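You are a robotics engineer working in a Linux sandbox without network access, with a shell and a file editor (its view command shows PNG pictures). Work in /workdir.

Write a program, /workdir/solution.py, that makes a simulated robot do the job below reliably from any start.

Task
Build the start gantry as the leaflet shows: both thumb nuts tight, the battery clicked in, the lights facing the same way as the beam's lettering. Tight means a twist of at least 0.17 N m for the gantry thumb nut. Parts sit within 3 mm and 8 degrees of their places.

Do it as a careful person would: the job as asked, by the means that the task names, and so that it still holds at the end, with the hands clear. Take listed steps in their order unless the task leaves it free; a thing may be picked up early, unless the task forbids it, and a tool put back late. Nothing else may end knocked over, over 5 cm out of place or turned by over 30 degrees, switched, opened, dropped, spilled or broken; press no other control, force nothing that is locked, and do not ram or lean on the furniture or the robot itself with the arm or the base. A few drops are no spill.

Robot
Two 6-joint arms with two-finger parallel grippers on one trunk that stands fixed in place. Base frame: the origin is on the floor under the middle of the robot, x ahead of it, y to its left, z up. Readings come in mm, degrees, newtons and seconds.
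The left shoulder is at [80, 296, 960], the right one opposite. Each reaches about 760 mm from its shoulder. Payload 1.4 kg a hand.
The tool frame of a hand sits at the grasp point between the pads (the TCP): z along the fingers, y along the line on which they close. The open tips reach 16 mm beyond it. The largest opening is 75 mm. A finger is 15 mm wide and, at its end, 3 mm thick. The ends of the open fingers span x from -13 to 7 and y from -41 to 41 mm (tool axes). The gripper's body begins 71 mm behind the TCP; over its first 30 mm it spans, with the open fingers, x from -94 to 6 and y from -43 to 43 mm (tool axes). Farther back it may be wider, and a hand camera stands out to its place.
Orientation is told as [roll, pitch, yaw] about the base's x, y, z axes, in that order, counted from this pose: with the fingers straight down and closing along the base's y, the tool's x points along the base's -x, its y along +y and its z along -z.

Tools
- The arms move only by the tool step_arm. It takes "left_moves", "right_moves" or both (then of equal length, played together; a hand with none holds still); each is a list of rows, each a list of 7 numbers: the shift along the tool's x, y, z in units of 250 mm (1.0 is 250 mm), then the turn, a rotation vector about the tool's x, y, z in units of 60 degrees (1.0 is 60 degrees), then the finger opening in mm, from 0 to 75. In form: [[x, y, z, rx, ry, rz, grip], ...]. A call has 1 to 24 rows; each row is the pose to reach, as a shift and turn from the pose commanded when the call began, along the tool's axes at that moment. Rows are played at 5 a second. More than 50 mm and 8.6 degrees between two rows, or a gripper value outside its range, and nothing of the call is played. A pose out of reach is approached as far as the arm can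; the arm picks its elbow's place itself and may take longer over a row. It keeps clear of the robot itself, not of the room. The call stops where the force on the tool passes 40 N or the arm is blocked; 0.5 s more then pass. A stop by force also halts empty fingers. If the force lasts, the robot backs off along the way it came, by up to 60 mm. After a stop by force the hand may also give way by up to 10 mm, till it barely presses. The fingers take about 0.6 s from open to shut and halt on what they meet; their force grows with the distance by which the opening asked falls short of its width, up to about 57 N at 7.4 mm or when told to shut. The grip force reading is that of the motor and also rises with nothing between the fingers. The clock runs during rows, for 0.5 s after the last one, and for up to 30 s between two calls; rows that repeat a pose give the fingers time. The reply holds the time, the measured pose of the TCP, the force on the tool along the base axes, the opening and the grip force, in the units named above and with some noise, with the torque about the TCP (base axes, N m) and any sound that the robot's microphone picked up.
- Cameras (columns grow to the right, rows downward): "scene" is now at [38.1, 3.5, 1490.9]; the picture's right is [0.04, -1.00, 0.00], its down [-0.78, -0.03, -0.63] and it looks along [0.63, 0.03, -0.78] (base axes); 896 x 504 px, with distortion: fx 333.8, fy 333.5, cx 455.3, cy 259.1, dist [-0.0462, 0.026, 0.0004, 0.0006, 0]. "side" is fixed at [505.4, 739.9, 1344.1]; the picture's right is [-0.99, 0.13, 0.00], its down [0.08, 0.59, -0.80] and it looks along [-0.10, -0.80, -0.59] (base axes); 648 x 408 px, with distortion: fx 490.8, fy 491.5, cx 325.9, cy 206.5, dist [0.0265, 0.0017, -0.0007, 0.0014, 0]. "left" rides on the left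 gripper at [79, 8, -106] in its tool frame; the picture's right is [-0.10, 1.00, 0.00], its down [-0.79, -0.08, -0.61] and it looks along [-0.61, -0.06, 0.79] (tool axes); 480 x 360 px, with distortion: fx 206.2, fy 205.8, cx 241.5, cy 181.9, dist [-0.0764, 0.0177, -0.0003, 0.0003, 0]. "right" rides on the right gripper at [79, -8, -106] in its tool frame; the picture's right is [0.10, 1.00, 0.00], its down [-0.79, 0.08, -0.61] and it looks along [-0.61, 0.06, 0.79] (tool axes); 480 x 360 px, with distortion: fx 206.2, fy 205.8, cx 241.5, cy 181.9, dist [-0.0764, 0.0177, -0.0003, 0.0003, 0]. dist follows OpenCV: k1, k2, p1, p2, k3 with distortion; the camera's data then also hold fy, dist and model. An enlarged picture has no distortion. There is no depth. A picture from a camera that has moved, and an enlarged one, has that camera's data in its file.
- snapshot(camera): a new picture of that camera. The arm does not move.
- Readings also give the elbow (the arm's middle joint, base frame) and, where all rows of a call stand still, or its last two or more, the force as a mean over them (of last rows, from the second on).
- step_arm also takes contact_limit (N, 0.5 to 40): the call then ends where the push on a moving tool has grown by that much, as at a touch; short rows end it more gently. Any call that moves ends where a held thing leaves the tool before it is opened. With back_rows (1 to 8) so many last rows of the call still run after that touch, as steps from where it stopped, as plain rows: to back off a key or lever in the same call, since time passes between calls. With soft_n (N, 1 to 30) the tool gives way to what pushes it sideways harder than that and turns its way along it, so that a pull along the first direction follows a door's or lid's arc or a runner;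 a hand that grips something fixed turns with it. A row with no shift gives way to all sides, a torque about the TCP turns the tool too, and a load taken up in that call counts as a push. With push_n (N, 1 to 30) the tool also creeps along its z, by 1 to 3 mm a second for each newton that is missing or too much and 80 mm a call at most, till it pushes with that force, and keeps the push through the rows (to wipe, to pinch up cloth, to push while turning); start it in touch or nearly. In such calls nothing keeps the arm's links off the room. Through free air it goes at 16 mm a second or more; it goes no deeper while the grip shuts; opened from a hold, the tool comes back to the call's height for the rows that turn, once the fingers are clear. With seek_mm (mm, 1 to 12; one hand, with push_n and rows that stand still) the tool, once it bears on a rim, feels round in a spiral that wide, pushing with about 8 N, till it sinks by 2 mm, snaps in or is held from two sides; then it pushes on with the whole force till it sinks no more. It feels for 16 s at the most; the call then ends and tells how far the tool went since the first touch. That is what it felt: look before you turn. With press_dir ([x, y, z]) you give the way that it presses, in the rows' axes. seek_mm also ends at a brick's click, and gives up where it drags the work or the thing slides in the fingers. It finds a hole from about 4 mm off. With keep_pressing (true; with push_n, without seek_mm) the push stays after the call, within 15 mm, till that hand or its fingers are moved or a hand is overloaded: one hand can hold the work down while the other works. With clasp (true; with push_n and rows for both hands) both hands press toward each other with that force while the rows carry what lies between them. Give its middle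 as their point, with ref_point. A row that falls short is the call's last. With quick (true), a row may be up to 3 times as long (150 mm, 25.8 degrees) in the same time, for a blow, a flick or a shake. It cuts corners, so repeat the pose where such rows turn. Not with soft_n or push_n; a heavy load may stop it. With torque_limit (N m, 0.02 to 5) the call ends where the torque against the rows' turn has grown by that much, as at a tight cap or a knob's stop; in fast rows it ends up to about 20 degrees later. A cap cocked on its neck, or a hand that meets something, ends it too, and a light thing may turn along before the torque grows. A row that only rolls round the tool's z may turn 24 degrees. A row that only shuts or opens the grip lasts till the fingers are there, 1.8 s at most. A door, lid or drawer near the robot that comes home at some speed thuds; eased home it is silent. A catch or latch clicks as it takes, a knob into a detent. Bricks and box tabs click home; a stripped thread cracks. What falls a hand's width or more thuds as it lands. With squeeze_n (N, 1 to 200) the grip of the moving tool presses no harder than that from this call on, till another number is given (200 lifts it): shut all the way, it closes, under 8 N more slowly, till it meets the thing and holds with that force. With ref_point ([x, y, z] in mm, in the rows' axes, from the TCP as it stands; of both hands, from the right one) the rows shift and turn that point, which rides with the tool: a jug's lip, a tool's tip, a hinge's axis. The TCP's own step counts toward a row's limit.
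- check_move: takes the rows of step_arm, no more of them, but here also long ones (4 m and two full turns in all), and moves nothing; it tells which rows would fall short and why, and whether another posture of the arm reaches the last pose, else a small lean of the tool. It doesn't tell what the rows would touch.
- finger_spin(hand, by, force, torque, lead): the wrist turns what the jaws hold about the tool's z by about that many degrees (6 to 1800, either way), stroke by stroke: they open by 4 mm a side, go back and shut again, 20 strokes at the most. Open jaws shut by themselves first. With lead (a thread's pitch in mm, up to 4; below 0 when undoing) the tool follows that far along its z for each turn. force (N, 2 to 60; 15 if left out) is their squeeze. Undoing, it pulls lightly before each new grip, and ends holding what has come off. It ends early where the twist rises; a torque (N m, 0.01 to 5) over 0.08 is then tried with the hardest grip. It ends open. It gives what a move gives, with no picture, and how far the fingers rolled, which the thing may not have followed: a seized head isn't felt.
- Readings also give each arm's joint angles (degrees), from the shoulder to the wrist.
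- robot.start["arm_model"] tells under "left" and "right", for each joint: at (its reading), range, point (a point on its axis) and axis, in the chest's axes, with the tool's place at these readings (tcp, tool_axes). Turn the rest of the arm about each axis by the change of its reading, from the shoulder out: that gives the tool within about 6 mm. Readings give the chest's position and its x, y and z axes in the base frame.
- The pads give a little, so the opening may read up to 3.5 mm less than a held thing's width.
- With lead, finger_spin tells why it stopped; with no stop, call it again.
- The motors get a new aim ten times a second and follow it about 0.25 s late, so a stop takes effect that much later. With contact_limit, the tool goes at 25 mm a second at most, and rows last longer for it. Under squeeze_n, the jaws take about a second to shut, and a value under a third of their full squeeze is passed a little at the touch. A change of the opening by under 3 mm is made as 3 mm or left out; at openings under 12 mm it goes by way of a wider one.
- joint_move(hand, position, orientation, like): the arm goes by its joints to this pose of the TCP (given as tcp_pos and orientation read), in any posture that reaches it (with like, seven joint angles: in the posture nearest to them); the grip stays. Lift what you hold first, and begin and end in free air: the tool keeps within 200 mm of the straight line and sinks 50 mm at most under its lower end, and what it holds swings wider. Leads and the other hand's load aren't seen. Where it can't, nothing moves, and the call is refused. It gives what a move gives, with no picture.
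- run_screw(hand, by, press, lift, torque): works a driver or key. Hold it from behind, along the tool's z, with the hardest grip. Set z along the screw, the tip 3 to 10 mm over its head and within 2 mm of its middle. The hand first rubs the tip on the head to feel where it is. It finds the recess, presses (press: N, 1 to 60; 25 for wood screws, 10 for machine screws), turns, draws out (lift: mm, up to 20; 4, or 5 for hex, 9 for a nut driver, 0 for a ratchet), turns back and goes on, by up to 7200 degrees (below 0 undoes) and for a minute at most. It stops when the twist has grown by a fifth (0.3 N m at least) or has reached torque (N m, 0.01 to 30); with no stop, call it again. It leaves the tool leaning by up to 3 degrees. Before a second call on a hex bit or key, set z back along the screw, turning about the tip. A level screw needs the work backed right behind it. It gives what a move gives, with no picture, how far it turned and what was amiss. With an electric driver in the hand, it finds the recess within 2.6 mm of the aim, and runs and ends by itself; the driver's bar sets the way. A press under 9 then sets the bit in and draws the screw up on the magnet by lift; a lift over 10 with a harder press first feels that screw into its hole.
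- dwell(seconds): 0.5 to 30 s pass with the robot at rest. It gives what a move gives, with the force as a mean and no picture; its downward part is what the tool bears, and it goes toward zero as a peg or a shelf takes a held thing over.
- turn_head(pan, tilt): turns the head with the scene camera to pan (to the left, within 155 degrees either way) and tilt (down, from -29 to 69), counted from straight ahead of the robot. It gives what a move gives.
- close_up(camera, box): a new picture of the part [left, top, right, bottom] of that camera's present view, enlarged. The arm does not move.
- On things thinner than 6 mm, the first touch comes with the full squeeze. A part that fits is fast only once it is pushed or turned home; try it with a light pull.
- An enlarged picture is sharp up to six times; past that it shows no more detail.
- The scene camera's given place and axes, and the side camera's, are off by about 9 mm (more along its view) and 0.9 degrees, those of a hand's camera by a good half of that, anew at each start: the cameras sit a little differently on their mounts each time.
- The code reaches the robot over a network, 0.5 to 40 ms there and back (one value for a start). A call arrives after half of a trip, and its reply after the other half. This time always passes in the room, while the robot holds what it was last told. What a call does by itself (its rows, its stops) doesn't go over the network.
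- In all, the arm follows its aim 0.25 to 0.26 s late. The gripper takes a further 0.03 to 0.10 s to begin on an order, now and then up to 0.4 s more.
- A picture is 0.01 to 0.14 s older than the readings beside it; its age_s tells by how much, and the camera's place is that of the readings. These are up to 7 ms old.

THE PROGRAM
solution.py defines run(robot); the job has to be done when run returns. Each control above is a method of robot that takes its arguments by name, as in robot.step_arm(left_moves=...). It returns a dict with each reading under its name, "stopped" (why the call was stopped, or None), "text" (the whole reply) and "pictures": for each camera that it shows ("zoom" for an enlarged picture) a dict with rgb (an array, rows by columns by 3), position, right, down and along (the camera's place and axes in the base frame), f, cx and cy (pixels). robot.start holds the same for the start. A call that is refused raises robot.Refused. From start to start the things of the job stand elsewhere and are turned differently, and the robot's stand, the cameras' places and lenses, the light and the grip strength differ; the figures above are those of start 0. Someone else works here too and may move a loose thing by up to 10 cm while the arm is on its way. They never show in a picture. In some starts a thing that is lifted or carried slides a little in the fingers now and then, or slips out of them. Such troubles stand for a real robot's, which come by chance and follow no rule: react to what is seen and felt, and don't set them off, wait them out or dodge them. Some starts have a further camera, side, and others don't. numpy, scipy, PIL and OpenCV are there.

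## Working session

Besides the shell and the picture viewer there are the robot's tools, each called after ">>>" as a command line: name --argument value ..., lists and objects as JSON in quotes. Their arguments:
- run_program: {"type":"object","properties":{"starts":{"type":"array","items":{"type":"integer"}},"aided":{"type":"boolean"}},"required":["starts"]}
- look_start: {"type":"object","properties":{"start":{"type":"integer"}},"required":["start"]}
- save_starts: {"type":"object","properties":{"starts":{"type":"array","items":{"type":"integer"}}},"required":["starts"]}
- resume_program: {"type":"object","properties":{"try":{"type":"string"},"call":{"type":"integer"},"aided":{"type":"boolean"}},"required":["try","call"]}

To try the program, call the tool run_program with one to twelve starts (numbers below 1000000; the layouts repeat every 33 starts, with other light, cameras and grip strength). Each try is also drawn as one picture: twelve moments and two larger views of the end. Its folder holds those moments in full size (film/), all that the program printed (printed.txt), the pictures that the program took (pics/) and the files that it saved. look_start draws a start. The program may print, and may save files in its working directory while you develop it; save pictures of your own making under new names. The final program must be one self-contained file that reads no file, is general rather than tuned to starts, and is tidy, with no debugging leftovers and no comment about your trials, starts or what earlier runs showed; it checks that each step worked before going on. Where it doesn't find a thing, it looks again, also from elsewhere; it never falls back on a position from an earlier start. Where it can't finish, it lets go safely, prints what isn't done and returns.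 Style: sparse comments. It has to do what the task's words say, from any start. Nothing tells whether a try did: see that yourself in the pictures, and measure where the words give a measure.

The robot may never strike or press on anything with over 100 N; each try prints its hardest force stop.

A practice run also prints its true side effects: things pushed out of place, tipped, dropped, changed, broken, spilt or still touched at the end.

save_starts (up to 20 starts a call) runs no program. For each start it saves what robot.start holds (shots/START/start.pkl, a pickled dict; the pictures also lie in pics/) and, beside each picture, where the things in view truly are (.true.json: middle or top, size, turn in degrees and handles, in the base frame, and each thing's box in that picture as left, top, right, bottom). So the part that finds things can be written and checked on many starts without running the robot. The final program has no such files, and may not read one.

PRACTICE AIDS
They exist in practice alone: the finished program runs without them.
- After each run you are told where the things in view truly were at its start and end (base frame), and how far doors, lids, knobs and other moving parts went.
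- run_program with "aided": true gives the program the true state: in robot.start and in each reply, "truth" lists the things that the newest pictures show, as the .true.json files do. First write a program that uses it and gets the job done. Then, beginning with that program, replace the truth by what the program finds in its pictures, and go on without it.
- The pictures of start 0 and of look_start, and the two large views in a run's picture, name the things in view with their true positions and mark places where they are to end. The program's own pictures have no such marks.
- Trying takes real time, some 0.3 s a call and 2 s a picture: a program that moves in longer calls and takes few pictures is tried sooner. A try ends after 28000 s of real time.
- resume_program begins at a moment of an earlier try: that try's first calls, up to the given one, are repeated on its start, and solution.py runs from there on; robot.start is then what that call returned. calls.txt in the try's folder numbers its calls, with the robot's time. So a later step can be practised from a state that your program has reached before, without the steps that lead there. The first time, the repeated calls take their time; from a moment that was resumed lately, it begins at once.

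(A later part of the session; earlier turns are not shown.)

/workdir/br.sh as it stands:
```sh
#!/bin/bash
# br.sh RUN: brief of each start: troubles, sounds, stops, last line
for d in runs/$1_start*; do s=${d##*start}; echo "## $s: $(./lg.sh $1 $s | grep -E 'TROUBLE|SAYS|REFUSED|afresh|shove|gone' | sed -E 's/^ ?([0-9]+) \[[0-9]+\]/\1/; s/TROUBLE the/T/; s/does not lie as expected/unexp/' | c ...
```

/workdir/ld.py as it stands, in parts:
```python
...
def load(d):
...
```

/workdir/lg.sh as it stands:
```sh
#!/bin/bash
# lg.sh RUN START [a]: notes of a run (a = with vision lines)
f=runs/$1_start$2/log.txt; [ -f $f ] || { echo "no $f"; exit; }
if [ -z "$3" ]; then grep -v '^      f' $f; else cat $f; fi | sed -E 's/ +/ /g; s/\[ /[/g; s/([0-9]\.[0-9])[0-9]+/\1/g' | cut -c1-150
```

```bash
cd /workdir
./lg.sh 024 11 a | sed -n '/site/,/ 111 /p' | cut -c1-120 | head -30; grep -h "held thing" runs/024_start11/log.txt | head -2; python3 - <<'E'
import pickle
l=pickle.load(open('/workdir/runs/024_start11/log.pkl','rb'))
for i,(n,k,d) in enumerate(l):
    if 56<=i<=72 and n!='close_up': print(i,n,d.get('t'),d.get('right_tcp_pos'),d.get('right_width'),d.get('right_finger_force'),d.get('right_contact_force'),(d.get('stopped') or '')[:200])
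E
```

```text
 58 [45] site [390. 40.] 85 cost 8.6 from [543.2 91.5]
 58 [45] == staging beam blocking True later None right 8.3 to [360. -340. 740.]
 f028 47 t65 right beam b0.8 c0.9 L693 [0.9 -3.4 1.2 -0.6 0.5 -0.3] id
 f029 47 t65 right beam b0.8 c0.9 L694 [1. -3.2 0.9 -0.5 0.1 -0.3]
 f030 50 t69 right beam b0.8 c0.9 L599 [-2.5 1.6 0.5 0. 0.2 0.5]
 f031 54 t73 right beam b0.8 c0.9 L447 [-0.8 0.5 -0. -0. 0. 0.3]
 75 [56] width 25.6 of 26 force 54.9
 f032 58 t77 right beam b0.7 c0.9 L467 [0.3 0.3 -0.4 -0.1 -0.3 0.1]
 80 [59] SAYS stopped in row 7 (right hand): the held thing left the tool; the commanded pose is now the []
 80 [60] TROUBLE stopped in row 7 (right hand): the held thing left the tool; the commanded pose is now the measured one
 88 [65] ['green light'] seem gone in scene camera
 f033 66 t88 scene green light b0.6 c0.7 L143 [70.9 -10.2 11.1 -118.7 27.4 -119.5] id
 f034 67 t88 scene green light b0.3 c0.5 L143 [66.6 -9.5 11.5 -119.2 26.7 -122. ] id
 f035 68 t88 scene beam b0.7 c0.6 L1192 [0. 0. 0. 0. 0. 0.] id
 88 [68] == staging beam blocking True later None right 6.9 to [360. -340. 740.]
 f036 70 t98 right beam b0.8 c0.8 L707 [0.9 -1.8 -0.5 -0.1 1.1 -0.3] id
 f037 70 t98 right beam b0.8 c0.8 L706 [1.2 -1.8 -0.4 0. 0.1 -0.3]
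 f038 73 t101 right beam b0.8 c0.8 L542 [-1.9 0.4 -1.1 -0.1 0.2 0.1]
 f039 77 t104 right beam b0.8 c0.9 L479 [-0.6 0.3 -0.1 0. 0.1 0. ]
 110 [82] width 25.6 of 26 force 55.1
 f040 84 t111 right beam b0.8 c0.9 L405 [0.2 0.2 -0.1 -0.2 -0.2 -0.1]
 111 [84] TROUBLE no place was found to put the beam down
   80 [59] SAYS stopped in row 7 (right hand): the held thing left the tool; the commanded pose is now the []
   80 [60] TROUBLE stopped in row 7 (right hand): the held thing left the tool; the commanded pose is now the measured one
56 step_arm 77.1 [420.9, 81.0, 776.7] 25.6 54.6 [1.5, 0.9, -1.9] 
58 step_arm 79.7 [482.4, -87.8, 867.9] 0.0 42.3 [-0.7, 0.1, -0.5] stopped in row 7 (right hand): the held thing left the tool; the commanded pose is now the measured one
59 joint_move 80.5 [482.5, -88.1, 867.8] 0.0 42.3 [0.2, 0.3, 0.9] 
60 step_arm 81.4 [482.5, -88.1, 867.8] 0.0 42.5 [0.7, -0.5, 0.6] 
61 step_arm 82.3 [482.5, -88.1, 867.8] 0.0 42.1 [-0.1, 0.2, -0.5] 
62 step_arm 83.4 [482.6, -88.2, 867.8] 14.0 0.0 [-0.4, 0.3, -0.6] 
63 step_arm 87.9 [223.9, -368.9, 994.9] 14.0 0.1 [-0.4, 0.3, 0.3] 
68 step_arm 97.8 [469.7, -3.8, 811.8] 40.0 0.1 [5.3, 4.1, 0.3] 
71 step_arm 100.9 [474.2, -6.7, 777.2] 40.0 0.0 [5.9, 6.3, -0.6] 
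```

View /workdir/runs/024_start11/film.png

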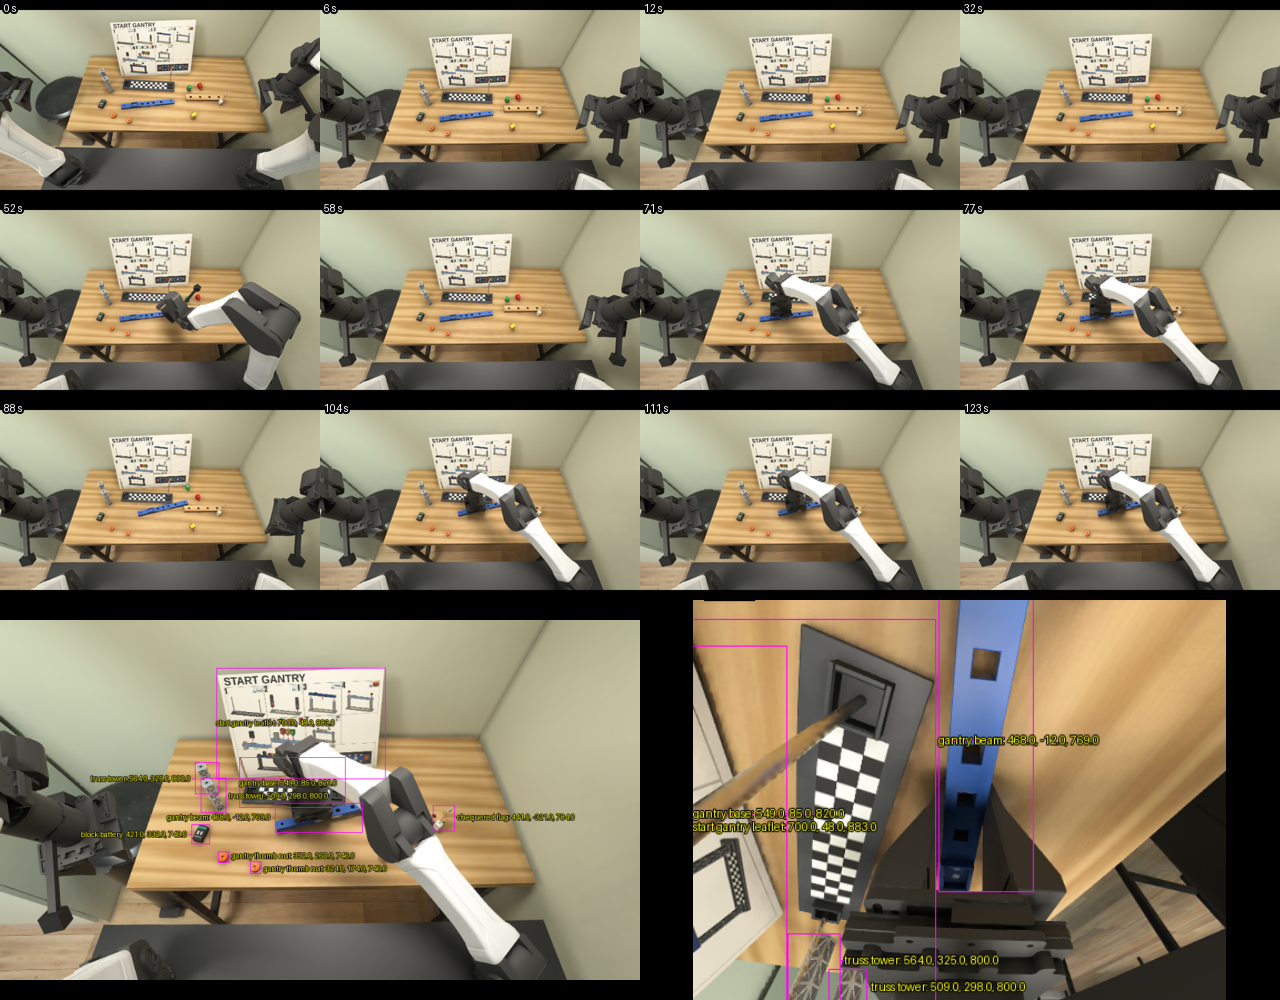

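```bash
cd /workdir && ls && wc -l src/*.py
```

```text
all25.sh
br.sh
build.py
cap.py
ck.py
dev.py
dump.py
ed.py
exp
k0.py
ld.py
lg.sh
mock.py
mont.py
mt.py
pics
replay.py
runs
setd.py
shots
solution.py
src
st.py
start0
t1.py
t10.py
t11.py
t12.py
t13.py
t14.py
t15.py
t16.py
t17.py
t18.py
t19.py
t2.py
t20.py
t21.py
t22.py
t23.py
t24.py
t25.py
t26.py
t27.py
t28.py
t29.py
t3.py
t30.py
t31.py
t4.py
t5.py
t6.py
t7.py
t8.py
t9.py
v
   197 src/a_geom.py
   271 src/b_shapes.py
   275 src/c_vision.py
   144 src/d_belief.py
   227 src/e_arm.py
   346 src/f_eyes.py
   304 src/g_plan.py
   374 src/h_job.py
   594 src/i_build.py
  2732 total
```

```bash
cd /workdir && cat src/a_*.py src/b_*.py
```

```text
"""Builds the start gantry: finds the parts, plans grasps and regrasps, and fits each part under the hand's camera."""
import collections
import copy
import functools
import itertools
import math

import cv2
import numpy as np
from scipy.spatial.distance import cdist
from scipy.spatial.transform import Rotation

RAD = math.pi / 180
TABLE = 740.0
SIDE = {'left': 1, 'right': -1}
OTHER = {'left': 'right', 'right': 'left'}
EX, EY, EZ = np.eye(3)


# ---------------------------------------------------------------- frames

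def unit(v):
    v = np.asarray(v, float)
    return v / (np.linalg.norm(v, axis=-1, keepdims=True) + 1e-12)


def rx(a):
    c, s = math.cos(a), math.sin(a)
    return np.array([[1, 0, 0], [0, c, -s], [0, s, c]])


def ry(a):
    c, s = math.cos(a), math.sin(a)
    return np.array([[c, 0, s], [0, 1, 0], [-s, 0, c]])


def rz(a):
    c, s = math.cos(a), math.sin(a)
    return np.array([[c, -s, 0], [s, c, 0], [0, 0, 1]])


def tf(p=(0, 0, 0), R=None):
    T = np.eye(4)
    T[:3, 3] = p
    if R is not None:
        T[:3, :3] = R
    return T


def inv(T):
    return tf(-T[:3, :3].T @ T[:3, 3], T[:3, :3].T)


def apply(T, P):
    return np.asarray(P, float) @ T[:3, :3].T + T[:3, 3]


def rotvec(R):
    return Rotation.from_matrix(R[:3, :3]).as_rotvec()


def turn(v):
    return cv2.Rodrigues(np.asarray(v, float))[0]


def nudged(T, d):
    """T shifted by d[:3] and turned about its own origin by d[3:], both in the outer axes."""
    return tf(T[:3, 3] + d[:3], turn(d[3:6]) @ T[:3, :3])


def gap(A, B):
    """The nudge that takes B to A."""
    return np.r_[A[:3, 3] - B[:3, 3], rotvec(A[:3, :3] @ B[:3, :3].T)]


def lever(arm):
    """Turns a nudge about one point into the same nudge about a point that lies `arm` away."""
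    M = np.eye(6)
    M[:3, 3:] = np.cross(arm, np.eye(3))
    return M


def axes(T):
    return np.kron(np.eye(2), T[:3, :3])


def variance(shift, angle):
    """The covariance of a nudge with these standard errors, in mm and degrees."""
    return np.diag(np.r_[np.broadcast_to(shift, 3), np.broadcast_to(angle, 3) * RAD] ** 2)


def raised(T, dz):
    return tf((0, 0, dz)) @ T


def backed_off(T, distance):
    return T @ tf((0, 0, -distance))


def heading(T):
    return math.atan2(T[1, 0], T[0, 0])


def read_pose(reply, hand):
    R = Rotation.from_euler('xyz', reply[hand + '_orientation'], degrees=True).as_matrix()
    return tf(reply[hand + '_tcp_pos'], R @ np.diag([-1.0, 1, -1]))


def camera_pose(picture):
    U, _, V = np.linalg.svd(np.array([picture['right'], picture['down'], picture['along']], float).T)
    return tf(picture['position'], U @ V)


# ---------------------------------------------------------------- arm kinematics

Q_LOW = np.array([-100, -60, -80, -84, -84, -114]) * RAD
Q_HIGH = np.array([100, 110, 78, 84, 84, 114]) * RAD
CHAIN = (((0, 0, 0), 2), ((20, 0, 0), 1), ((0, 0, 264), 1), ((245, 0, 60), 1), ((74, 0, 0), 2), ((0, 0, 0), 0))
WRIST_TO_TOOL = tf((166.3, 0, -44), ry(90 * RAD))
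MASSES = ((1, (0, 0, 132), 1.4), (2, (125, 0, 50), 1.0), (3, (60, 0, 40), 0.5), (4, (30, 0, 0), 0.4),
          (5, (75, 0, -8), 0.75))


def shoulder(hand):
    return np.array([60, 300 * SIDE[hand], 960.0])


def links(hand, q):
    """The frames at the six joints and at the tool, for one set of joint angles or for many."""
    T, frames = tf(shoulder(hand)), []
    for j, (offset, axis) in enumerate(CHAIN):
        A = np.tile(tf(offset), q.shape[:-1] + (1, 1))
        a, b = (axis + 1) % 3, (axis + 2) % 3
        A[..., a, a] = A[..., b, b] = np.cos(q[..., j])
        A[..., b, a] = np.sin(q[..., j])
        A[..., a, b] = -A[..., b, a]
        T = T @ A
        frames.append(T)
    return frames + [T @ WRIST_TO_TOOL]


def fk(hand, q):
    return links(hand, q)[6]


def joint_lines(frames):
    return np.array([T[:3, a] for T, (_, a) in zip(frames, CHAIN)]), np.array([T[:3, 3] for T in frames[:6]])


def jacobian(hand, q, point=None):
    frames = links(hand, q)
    ways, places = joint_lines(frames)
    return np.vstack([np.cross(ways, (frames[6][:3, 3] if point is None else point) - places).T, ways.T])


def loads(hand, q):
    """The torque of the arm's own weight on each joint, in N m."""
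    frames = links(hand, q)
    ways, places = joint_lines(frames)
    torque = np.zeros(6)
    for last, centre, mass in MASSES:
        arm = apply(frames[last], centre) - places
        torque[:last + 1] += (ways[:, 1] * arm[:, 0] - ways[:, 0] * arm[:, 1])[:last + 1] * mass * 9.81e-3
    return torque


def ik(hand, T):
    """Joint angles for one tool pose or for many; not a number where the arm is too short."""
    W = T @ inv(WRIST_TO_TOOL)
    w = W[..., :3, 3] - shoulder(hand)
    q1 = np.arctan2(w[..., 1], w[..., 0])
    c, s = np.cos(q1)[..., None], np.sin(q1)[..., None]
    ahead, aside = c * W[..., 0, :3] + s * W[..., 1, :3], c * W[..., 1, :3] - s * W[..., 0, :3]
    pitch = np.arctan2(-W[..., 2, 0], ahead[..., 0])
    r = np.hypot(w[..., 0], w[..., 1]) - 20 - 74 * np.cos(pitch)
    z = w[..., 2] + 74 * np.sin(pitch)
    a, b, d = 264, math.hypot(245, 60), np.hypot(r, z)
    with np.errstate(invalid='ignore'):
        q2 = np.arctan2(r, z) - np.arccos((a * a + d * d - b * b) / (2 * a * d))
        q3 = math.pi - np.arccos((a * a + b * b - d * d) / (2 * a * b)) - math.atan2(245, 60)
    return np.stack([q1, q2, q3, pitch - q2 - q3, np.arcsin(aside[..., 0].clip(-1, 1)),
                     np.arctan2(-aside[..., 2], aside[..., 1])], -1)


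def room(q):
    """How many degrees the joints keep from the ends of their ranges; below 0 out of reach."""
    return np.nan_to_num(np.minimum(q - Q_LOW, Q_HIGH - q).min(-1) / RAD, nan=-99)


def read_joints(reply, hand):
    """The joint readings, sharpened by the finer reading of the tool's pose."""
    j, s = reply[hand + '_joint angles'], SIDE[hand]
    q = np.array([-s * j[0], j[1], j[3] - 90, j[4], s * (j[5] - 90), -s * j[6]]) * RAD
    w = np.array([10] * 3 + [18 / RAD] * 3)
    A = np.vstack([jacobian(hand, q) * w[:, None], np.eye(6) * 20 / RAD])
    b = np.r_[gap(read_pose(reply, hand), fk(hand, q)) * w, np.zeros(6)]
    return q + np.linalg.lstsq(A, b, rcond=None)[0]


# ---------------------------------------------------------------- the parts' shapes

ANY, RED, YELLOW, GREEN, ORANGE, BLUE, GREY, DARK, WHITE, TEAL, WOOD, SHADE, CHEQUER = range(13)


def ring(radius, n=24, centre=(0, 0)):
    a = np.arange(n) * 2 * math.pi / n
    return np.c_[np.cos(a), np.sin(a)] * radius + centre


def rectangle(x0, x1, y0, y1):
    return np.array([(x0, y0), (x1, y0), (x1, y1), (x0, y1)], float)


def sides(outline):
    """Start, vector and outward normal of each side of an anticlockwise outline."""
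    d = np.roll(outline, -1, 0) - outline
    return outline, d, unit(np.c_[d[:, 1], -d[:, 0]])


def lifted(xy, z):
    xy = np.atleast_2d(xy)
    return np.c_[xy, np.full(len(xy), float(z))]


class Shape:
    """Convex solids and painted marks, sampled along their edges and over their skin; true within `rough` mm."""

    def __init__(self, step, grain, rough=0.2):
        self.step, self.grain, self.rough = step, grain, rough
        self.hulls, self.blocks, self.edges, self.skin = [], [], [], []

    def line(self, F, a, b, n1, n2, out, colour, radius=0.0, crease=True):
        length = np.linalg.norm(b - a)
        n = max(1, round(length / self.step))
        R = F[:3, :3]
        rest = np.r_[R @ unit(b - a), R @ n1, R @ n2, R @ out, radius, crease, colour, length / n, len(self.edges)]
        points = apply(F, a + np.outer((np.arange(n) + 0.5) / n, b - a))
        self.edges.append(np.c_[points, np.tile(rest, (n, 1))])

    def patch(self, F, corner, u, v, normal, colour, outline=None):
        nu, nv = (max(1, round(np.linalg.norm(d) / self.grain)) for d in (u, v))
        a, b = (g.reshape(-1, 1) for g in np.meshgrid((np.arange(nu) + 0.5) / nu, (np.arange(nv) + 0.5) / nv))
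        P = corner + a * u + b * v
        if outline is not None:
            start, _, out = sides(outline)
            P = P[(P[:, :2] @ out.T <= (start * out).sum(1)).all(1)]
        rest = np.r_[F[:3, :3] @ normal, np.linalg.norm(np.cross(u, v)) / (nu * nv), colour]
        self.skin.append(np.c_[apply(F, P), np.tile(rest, (len(P), 1))])

    def prism(self, outline, z0, z1, colour, F=tf(), radius=0.0, edges=True, block=True):
        start, d, out = sides(outline)
        lo, hi = outline.min(0), outline.max(0)
        normals = np.vstack([lifted(out, 0), EZ, -EZ]) @ F[:3, :3].T
        offsets = np.r_[(start * out).sum(1), z1, -z0] - 0.3 * radius - 0.15
        self.hulls.append((normals, offsets + normals @ F[:3, 3]))
        if block:
            self.blocks.append((F @ tf(np.r_[(lo + hi) / 2, (z0 + z1) / 2]), np.r_[hi - lo, z1 - z0] / 2))
        for z, n in ((z0, -EZ), (z1, EZ)):
            self.patch(F, np.r_[lo, z], (hi - lo)[0] * EX, (hi - lo)[1] * EY, n, colour, outline)
        core = outline - radius * (out + np.roll(out, 1, 0))
        out = lifted(out, 0)
        for i, (a, b) in enumerate(zip(core, np.roll(core, -1, 0))):
            self.patch(F, np.r_[start[i], z0], np.r_[d[i], 0], (z1 - z0) * EZ, out[i], colour)
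            if edges:
                low, high, sharp = z0 + radius, z1 - radius, radius < 0.7
                for z, n in ((low, -EZ), (high, EZ)):
                    self.line(F, np.r_[a, z], np.r_[b, z], out[i], n, out[i] + n, colour, radius, sharp)
                self.line(F, np.r_[a, low], np.r_[a, high], out[i], out[i - 1], out[i] + out[i - 1], colour,
                          radius, sharp and len(outline) == 4)

    def box(self, x0, x1, y0, y1, z0, z1, colour, **more):
        self.prism(rectangle(x0, x1, y0, y1), z0, z1, colour, **more)

    def loft(self, low, high, colour, edges=True, capped=False):
        """A tapering block between two anticlockwise quadrangles."""
        rise, run = high - low, np.roll(low, -1, 0) - low
        out = unit(np.cross(run, rise))
        normals = np.vstack([out, -EZ, EZ])
        self.hulls.append((normals, (normals * np.vstack([low, low[0], high[0]])).sum(1) - 0.15))
        for i in range(4 * edges):
            top = high[(i + 1) % 4] - high[i]
            self.patch(tf(), low[i] + (run[i] - top) / 4, (run[i] + top) / 2, rise[i] - (run[i] - top) / 2, out[i], colour)
            self.line(tf(), low[i], high[i], out[i], out[i - 1], out[i] + out[i - 1], colour, crease=False)
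            if capped:
                self.line(tf(), high[i], high[(i + 1) % 4], out[i], EZ, out[i] + EZ, colour, crease=False)

    def rim(self, outline, which, colour, F):
        start, d, out = (lifted(v, 0) for v in sides(outline))
        for i in which:
            self.line(F, start[i], start[i] + d[i], EZ, EZ, out[i], colour)

    def mark(self, outline, z, colour, F=tf(), edges=True):
        start, _, out = sides(outline)
        self.rim(outline, range(len(outline) * edges), colour, F @ tf((0, 0, z)))
        for S in self.skin:
            P = apply(inv(F), S[:, :3])
            inside = (P[:, :2] @ out.T <= (start * out).sum(1)).all(1) & (abs(P[:, 2] - z) < 0.5)
            S[inside & (S[:, 3:6] @ F[:3, 2] > 0.9), 7] = colour

    def socket(self, x, half, wall, z0, z1, colour, edges=True):
        a, b = half
        self.box(x - a - wall, x + a + wall, -b - wall, -b, z0, z1, colour, edges=False)
        self.box(x - a - wall, x + a + wall, b, b + wall, z0, z1, colour, edges=False)
        self.box(x - a - wall, x - a, -b, b, z0, z1, colour, edges=False)
        self.box(x + a, x + a + wall, -b, b, z0, z1, colour, edges=False)
        start, d, out = (lifted(v, 0) for v in sides(rectangle(x - a - wall, x + a + wall, -b - wall, b + wall)))
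        for i, corner in enumerate(start + z1 * EZ if edges else ()):
            self.line(tf(), corner, corner + d[i], out[i], EZ, out[i] + EZ, colour)
            self.line(tf(), corner - (z1 - z0) * EZ, corner, out[i], out[i - 1], out[i] + out[i - 1], colour)

    def done(self):
        self.edges, self.skin = np.vstack([np.zeros((0, 20))] + self.edges), np.vstack(self.skin)
        self.normals = np.vstack([n for n, _ in self.hulls])
        self.offsets = np.concatenate([d for _, d in self.hulls])
        self.firsts = np.cumsum([0] + [len(d) for _, d in self.hulls[:-1]])
        self.corners = np.vstack([apply(T, half * CUBE) for T, half in self.blocks])
        self.centre = (self.corners.min(0) + self.corners.max(0)) / 2
        self.reach = np.linalg.norm(self.corners - self.centre, axis=1).max()
        return self

    def hides(self, points, eye):
        """Which of the points this shape hides from the eye; both are given in its frame."""
        if not len(points):
            return np.zeros(0, bool)
        height = points @ self.normals.T - self.offsets
        rate = (eye - points) @ self.normals.T
        t = -height / np.where(abs(rate) < 1e-9, 1e-9, rate)
        enter = np.maximum.reduceat(np.where(rate < 0, t, 0), self.firsts, axis=1)
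        leave = np.minimum.reduceat(np.where(rate >= 0, t, 1), self.firsts, axis=1)
        return (np.maximum(enter, 0) < np.minimum(leave, 1)).any(1)


CUBE = np.array(list(itertools.product((-1, 1), repeat=3)), float)
FRONT = tf(R=rx(90 * RAD))
TABLE_DEPTH, TABLE_WIDTH = 525.0, 1045.0
ROD_X, ROD_TOP, PLATE, TOWER, BEAM = 125.0, 159.0, 6.8, 120.0, 16.0
LIGHT_X = {'red': -30.0, 'yellow': 0.0, 'green': 30.0}
FLAG_X, BATTERY_X, PEG = D('flagx', 72.0), D('batx', -72.0), 12.0


def base_shape():
    s = Shape(2.0, 4.7)
    s.box(-149.7, 149.7, -34.9, 34.9, PLATE - 4.9, PLATE, DARK, radius=0.6)
    s.box(-140, 140, -25, 25, 0, PLATE - 4.9, ANY, edges=False)
    for i, j in itertools.product(range(-7, 8), range(-1, 2)):
        if (i + j) % 2 == 0:
            s.mark(rectangle(-7, 7, -7, 7) + (14 * i, 14 * j), PLATE + 0.4, WHITE)
    for x in (-ROD_X, ROD_X):
        s.socket(x, (13, 13), 3, PLATE, PLATE + 8, DARK, edges=False)
        s.prism(ring(2.95, 12, (x, 0)), PLATE, ROD_TOP - 0.7, ANY)
        s.mark(ring(2.1, 12, (x, 0)), ROD_TOP, ANY)
    return s.done()


def beam_shape():
    s = Shape(1.5, 4.0)
    t = D('beam', 16.0)
    s.box(-D('beaml', 143), D('beaml', 143), -D('beamw', 13), D('beamw', 13), 0, t, BLUE, radius=D('beamr', 0.01))
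    for F, z in ((tf(), t), (tf(R=rx(math.pi)), 0)):
        for x in (-D('holex', ROD_X), D('holex', ROD_X)):
            s.mark(ring(D('holer', 3.4), 16, (x, 0)), z, ANY, F)
        h = D('sqhole', 5.35)
        for x in (-D('lightx', 30), 0, D('lightx', 30), D('flagx', 72.0)):
            s.mark(rectangle(x - h, x + h, -h, h), z, ANY, F)
    bx = D('batx', -72.0)
    s.socket(bx, (D('sockl', 13.6), D('sockw', 9.15)), 3, t, t + D('sockh', 7), BLUE)
    for x in (-D('studx', 6), D('studx', 6)):
        s.mark(ring(D('studr', 3), 12, (bx + x, 0)), t + D('studz', 0.1), WHITE)
    s.mark(rectangle(-38, 38, 3, 13), 13, ANY, FRONT, edges=False)
    return s.done()


def tower_shape():
    s = Shape(1.5, 4.0)
    w = D('towerw', 12.0)
    s.box(-w, w, -w, w, D('tower0', 0), D('tower1', TOWER), GREY, radius=D('towerr', 0.71))
    for F, z in ((tf(), TOWER), (tf(R=rx(math.pi)), 0)):
        s.mark(ring(D('bore', 3.4), 16), z, ANY, F)
    return s.done()


def nut_shape():
    """The rims run through the middle of the knurl, and the sides along its crests."""
    s = Shape(1.0, 2.0, 0.45)
    s.prism(ring(D('nutr', 12.1), 36), D('nut0', 0.5), D('nut1', 12.0), ORANGE)
    for side in s.edges[2::3]:
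        side[:, :2] *= D('crest', 1.035)
    s.mark(ring(D('insr', 4.6), 16), D('insz', 12.3), ANY)
    s.mark(ring(D('nutbore', 2.8), 16), D('insz', 12.3), ANY)
    return s.done()


def battery_shape():
    s = Shape(1.0, 2.0)
    s.box(-D('batw', 13), D('batw', 13), -D('batt', 8.5), D('batt', 8.5), 0, D('batl', 46), DARK, radius=D('batr', 1.3))
    w = D('labw', 12.4)
    s.mark(rectangle(-w, w, D('s0', 36.7), D('s1', 40.6)), D('batt', 8.5), TEAL, FRONT)
    s.mark(rectangle(-w, w, D('s2', 33.3), D('s3', 35.05)), D('batt', 8.5), TEAL, FRONT)
    s.mark(rectangle(-9, 9, 7, 29), 8.5, ANY, FRONT, edges=False)
    return s.done()


def light_shape(colour):
    s = Shape(1.0, 2.0)
    p = D('peg', 5.0)
    s.box(-p, p, -p, p, 0, PEG, colour, radius=D('pegr', 0.5))
    s.box(-D('lw', 12), D('lw', 12), -D('ld', 10), D('ld', 10), D('l0', PEG), D('l1', 40), colour, radius=D('lr', 2.0))
    s.prism(ring(D('ringr', 10.0), 24, (0, D('ringz', 26.6))), D('ld', 10), D('ringd', 13), DARK, FRONT)
    s.mark(ring(D('ringi', 8.7), 24, (0, D('ringz', 26.6))), D('ringd', 13), ANY, FRONT)
    return s.done()


def flag_shape():
    s = Shape(1.0, 2.0)
    p = D('peg', 5.0)
    s.box(-p, p, -p, p, 0, PEG, WHITE, radius=D('pegr', 0.5))
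    s.box(-D('fw', 9), D('fw', 9), -D('fw', 9), D('fw', 9), D('f0', PEG), D('f1', 34.0), WHITE, radius=D('fr', 1.5))
    s.prism(ring(D('poler', 1.5), 8), D('f1', 34.0), D('pole1', 88), ANY)
    x0, x1, z0, z1 = D('cx0', 1.2), D('cx1', 37.3), D('cz0', 59), D('cz1', 86)
    s.box(x0, x1, -0.4, 0.4, z0, z1, WHITE, edges=False)
    for F, sign in ((FRONT, 1), (tf(R=rz(math.pi)) @ FRONT, -1)):
        for i, j in itertools.product(range(4), range(3)):
            a, b = sorted(sign * (x0 + (x1 - x0) * k / 4) for k in (i, i + 1))
            s.mark(rectangle(a, b, z0 + (z1 - z0) * j / 3, z0 + (z1 - z0) * (j + 1) / 3), 0.4, ANY, F)
    return s.done()


def hand_shape(width):
    """The fingers at this opening and the gripper's body, in the tool's frame."""
    s = Shape(1.0, 4.0)
    stations = ((-62, -80, 1, 25), (-45, D('b3', -56.2), D('i3', 2.4), D('t3', 21.7)), (D('z2', -11.1), D('b2', -29.7), D('i2', 1.0), D('t2', 7.55)),
                (D('z1', 2.4), D('b1', -16.9), D('i1', 0.12), D('t1', 5.15)), (16, D('b0', -4.65), D('i0', 0.13), D('t0', 2.7)))
    for side in (1, -1):
        rings = [lifted(rectangle(back, 6.5, *sorted(side * (width / 2 + np.array(faces)))), z)
                 for z, back, *faces in stations]
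        for k in range(4):
            s.loft(rings[k], rings[k + 1], DARK, edges=k > 0, capped=k == 3)
    s.box(-94, 12, -width / 2 - 26, width / 2 + 26, -95, -54, ANY, edges=False)
    return s.done()


def leaflet_shape():
    """A tent of two leaning sheets, from the middle of its front foot; only that foot stands out from the wall."""
    s = Shape(4.0, 10.0)
    front, w = tf(R=rx(-D('lean', 17) * RAD)), D('leafw', 210)
    for F in (front, tf((0, 160, 0), rz(math.pi)) @ front):
        s.box(-w, w, 0, 0.4, 0, 300, ANY, F=F, edges=False)
    for strip in ((-w, w, 0, 12), (-w, 12 - w, 0, 90), (w - 12, w, 0, 90)):
        s.mark(rectangle(*strip), 0, WHITE, front @ FRONT, edges=False)
    s.rim(rectangle(-w, w, 0, 90), (0, 1, 3), WHITE, front @ FRONT)
    return s.done()


def rack_shape():
    s = Shape(1.5, 4.0)
    s.box(-D('rackl', 104.7), D('rackl', 104.7), -D('rackw', 18), D('rackw', 18), 0, D('rackh', 16), ANY)
    for x in (-1.5, -0.5, 0.5, 1.5):
        s.mark(rectangle(-D('rackq', 5.6), D('rackq', 5.6), -D('rackq', 5.6), D('rackq', 5.6)) + (x * D('rackp', 52), 0), D('rackh', 16), SHADE)
    return s.done()


def table_shape():
    """The table's top, from its far right corner."""
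    s = Shape(8.0, 40.0)
    top = rectangle(-TABLE_DEPTH, 0, 0, TABLE_WIDTH)
    s.prism(top, -0.4, 0, WOOD, edges=False)
    s.rim(top, (0, 1, 2), WOOD, tf())
    return s.done()
```

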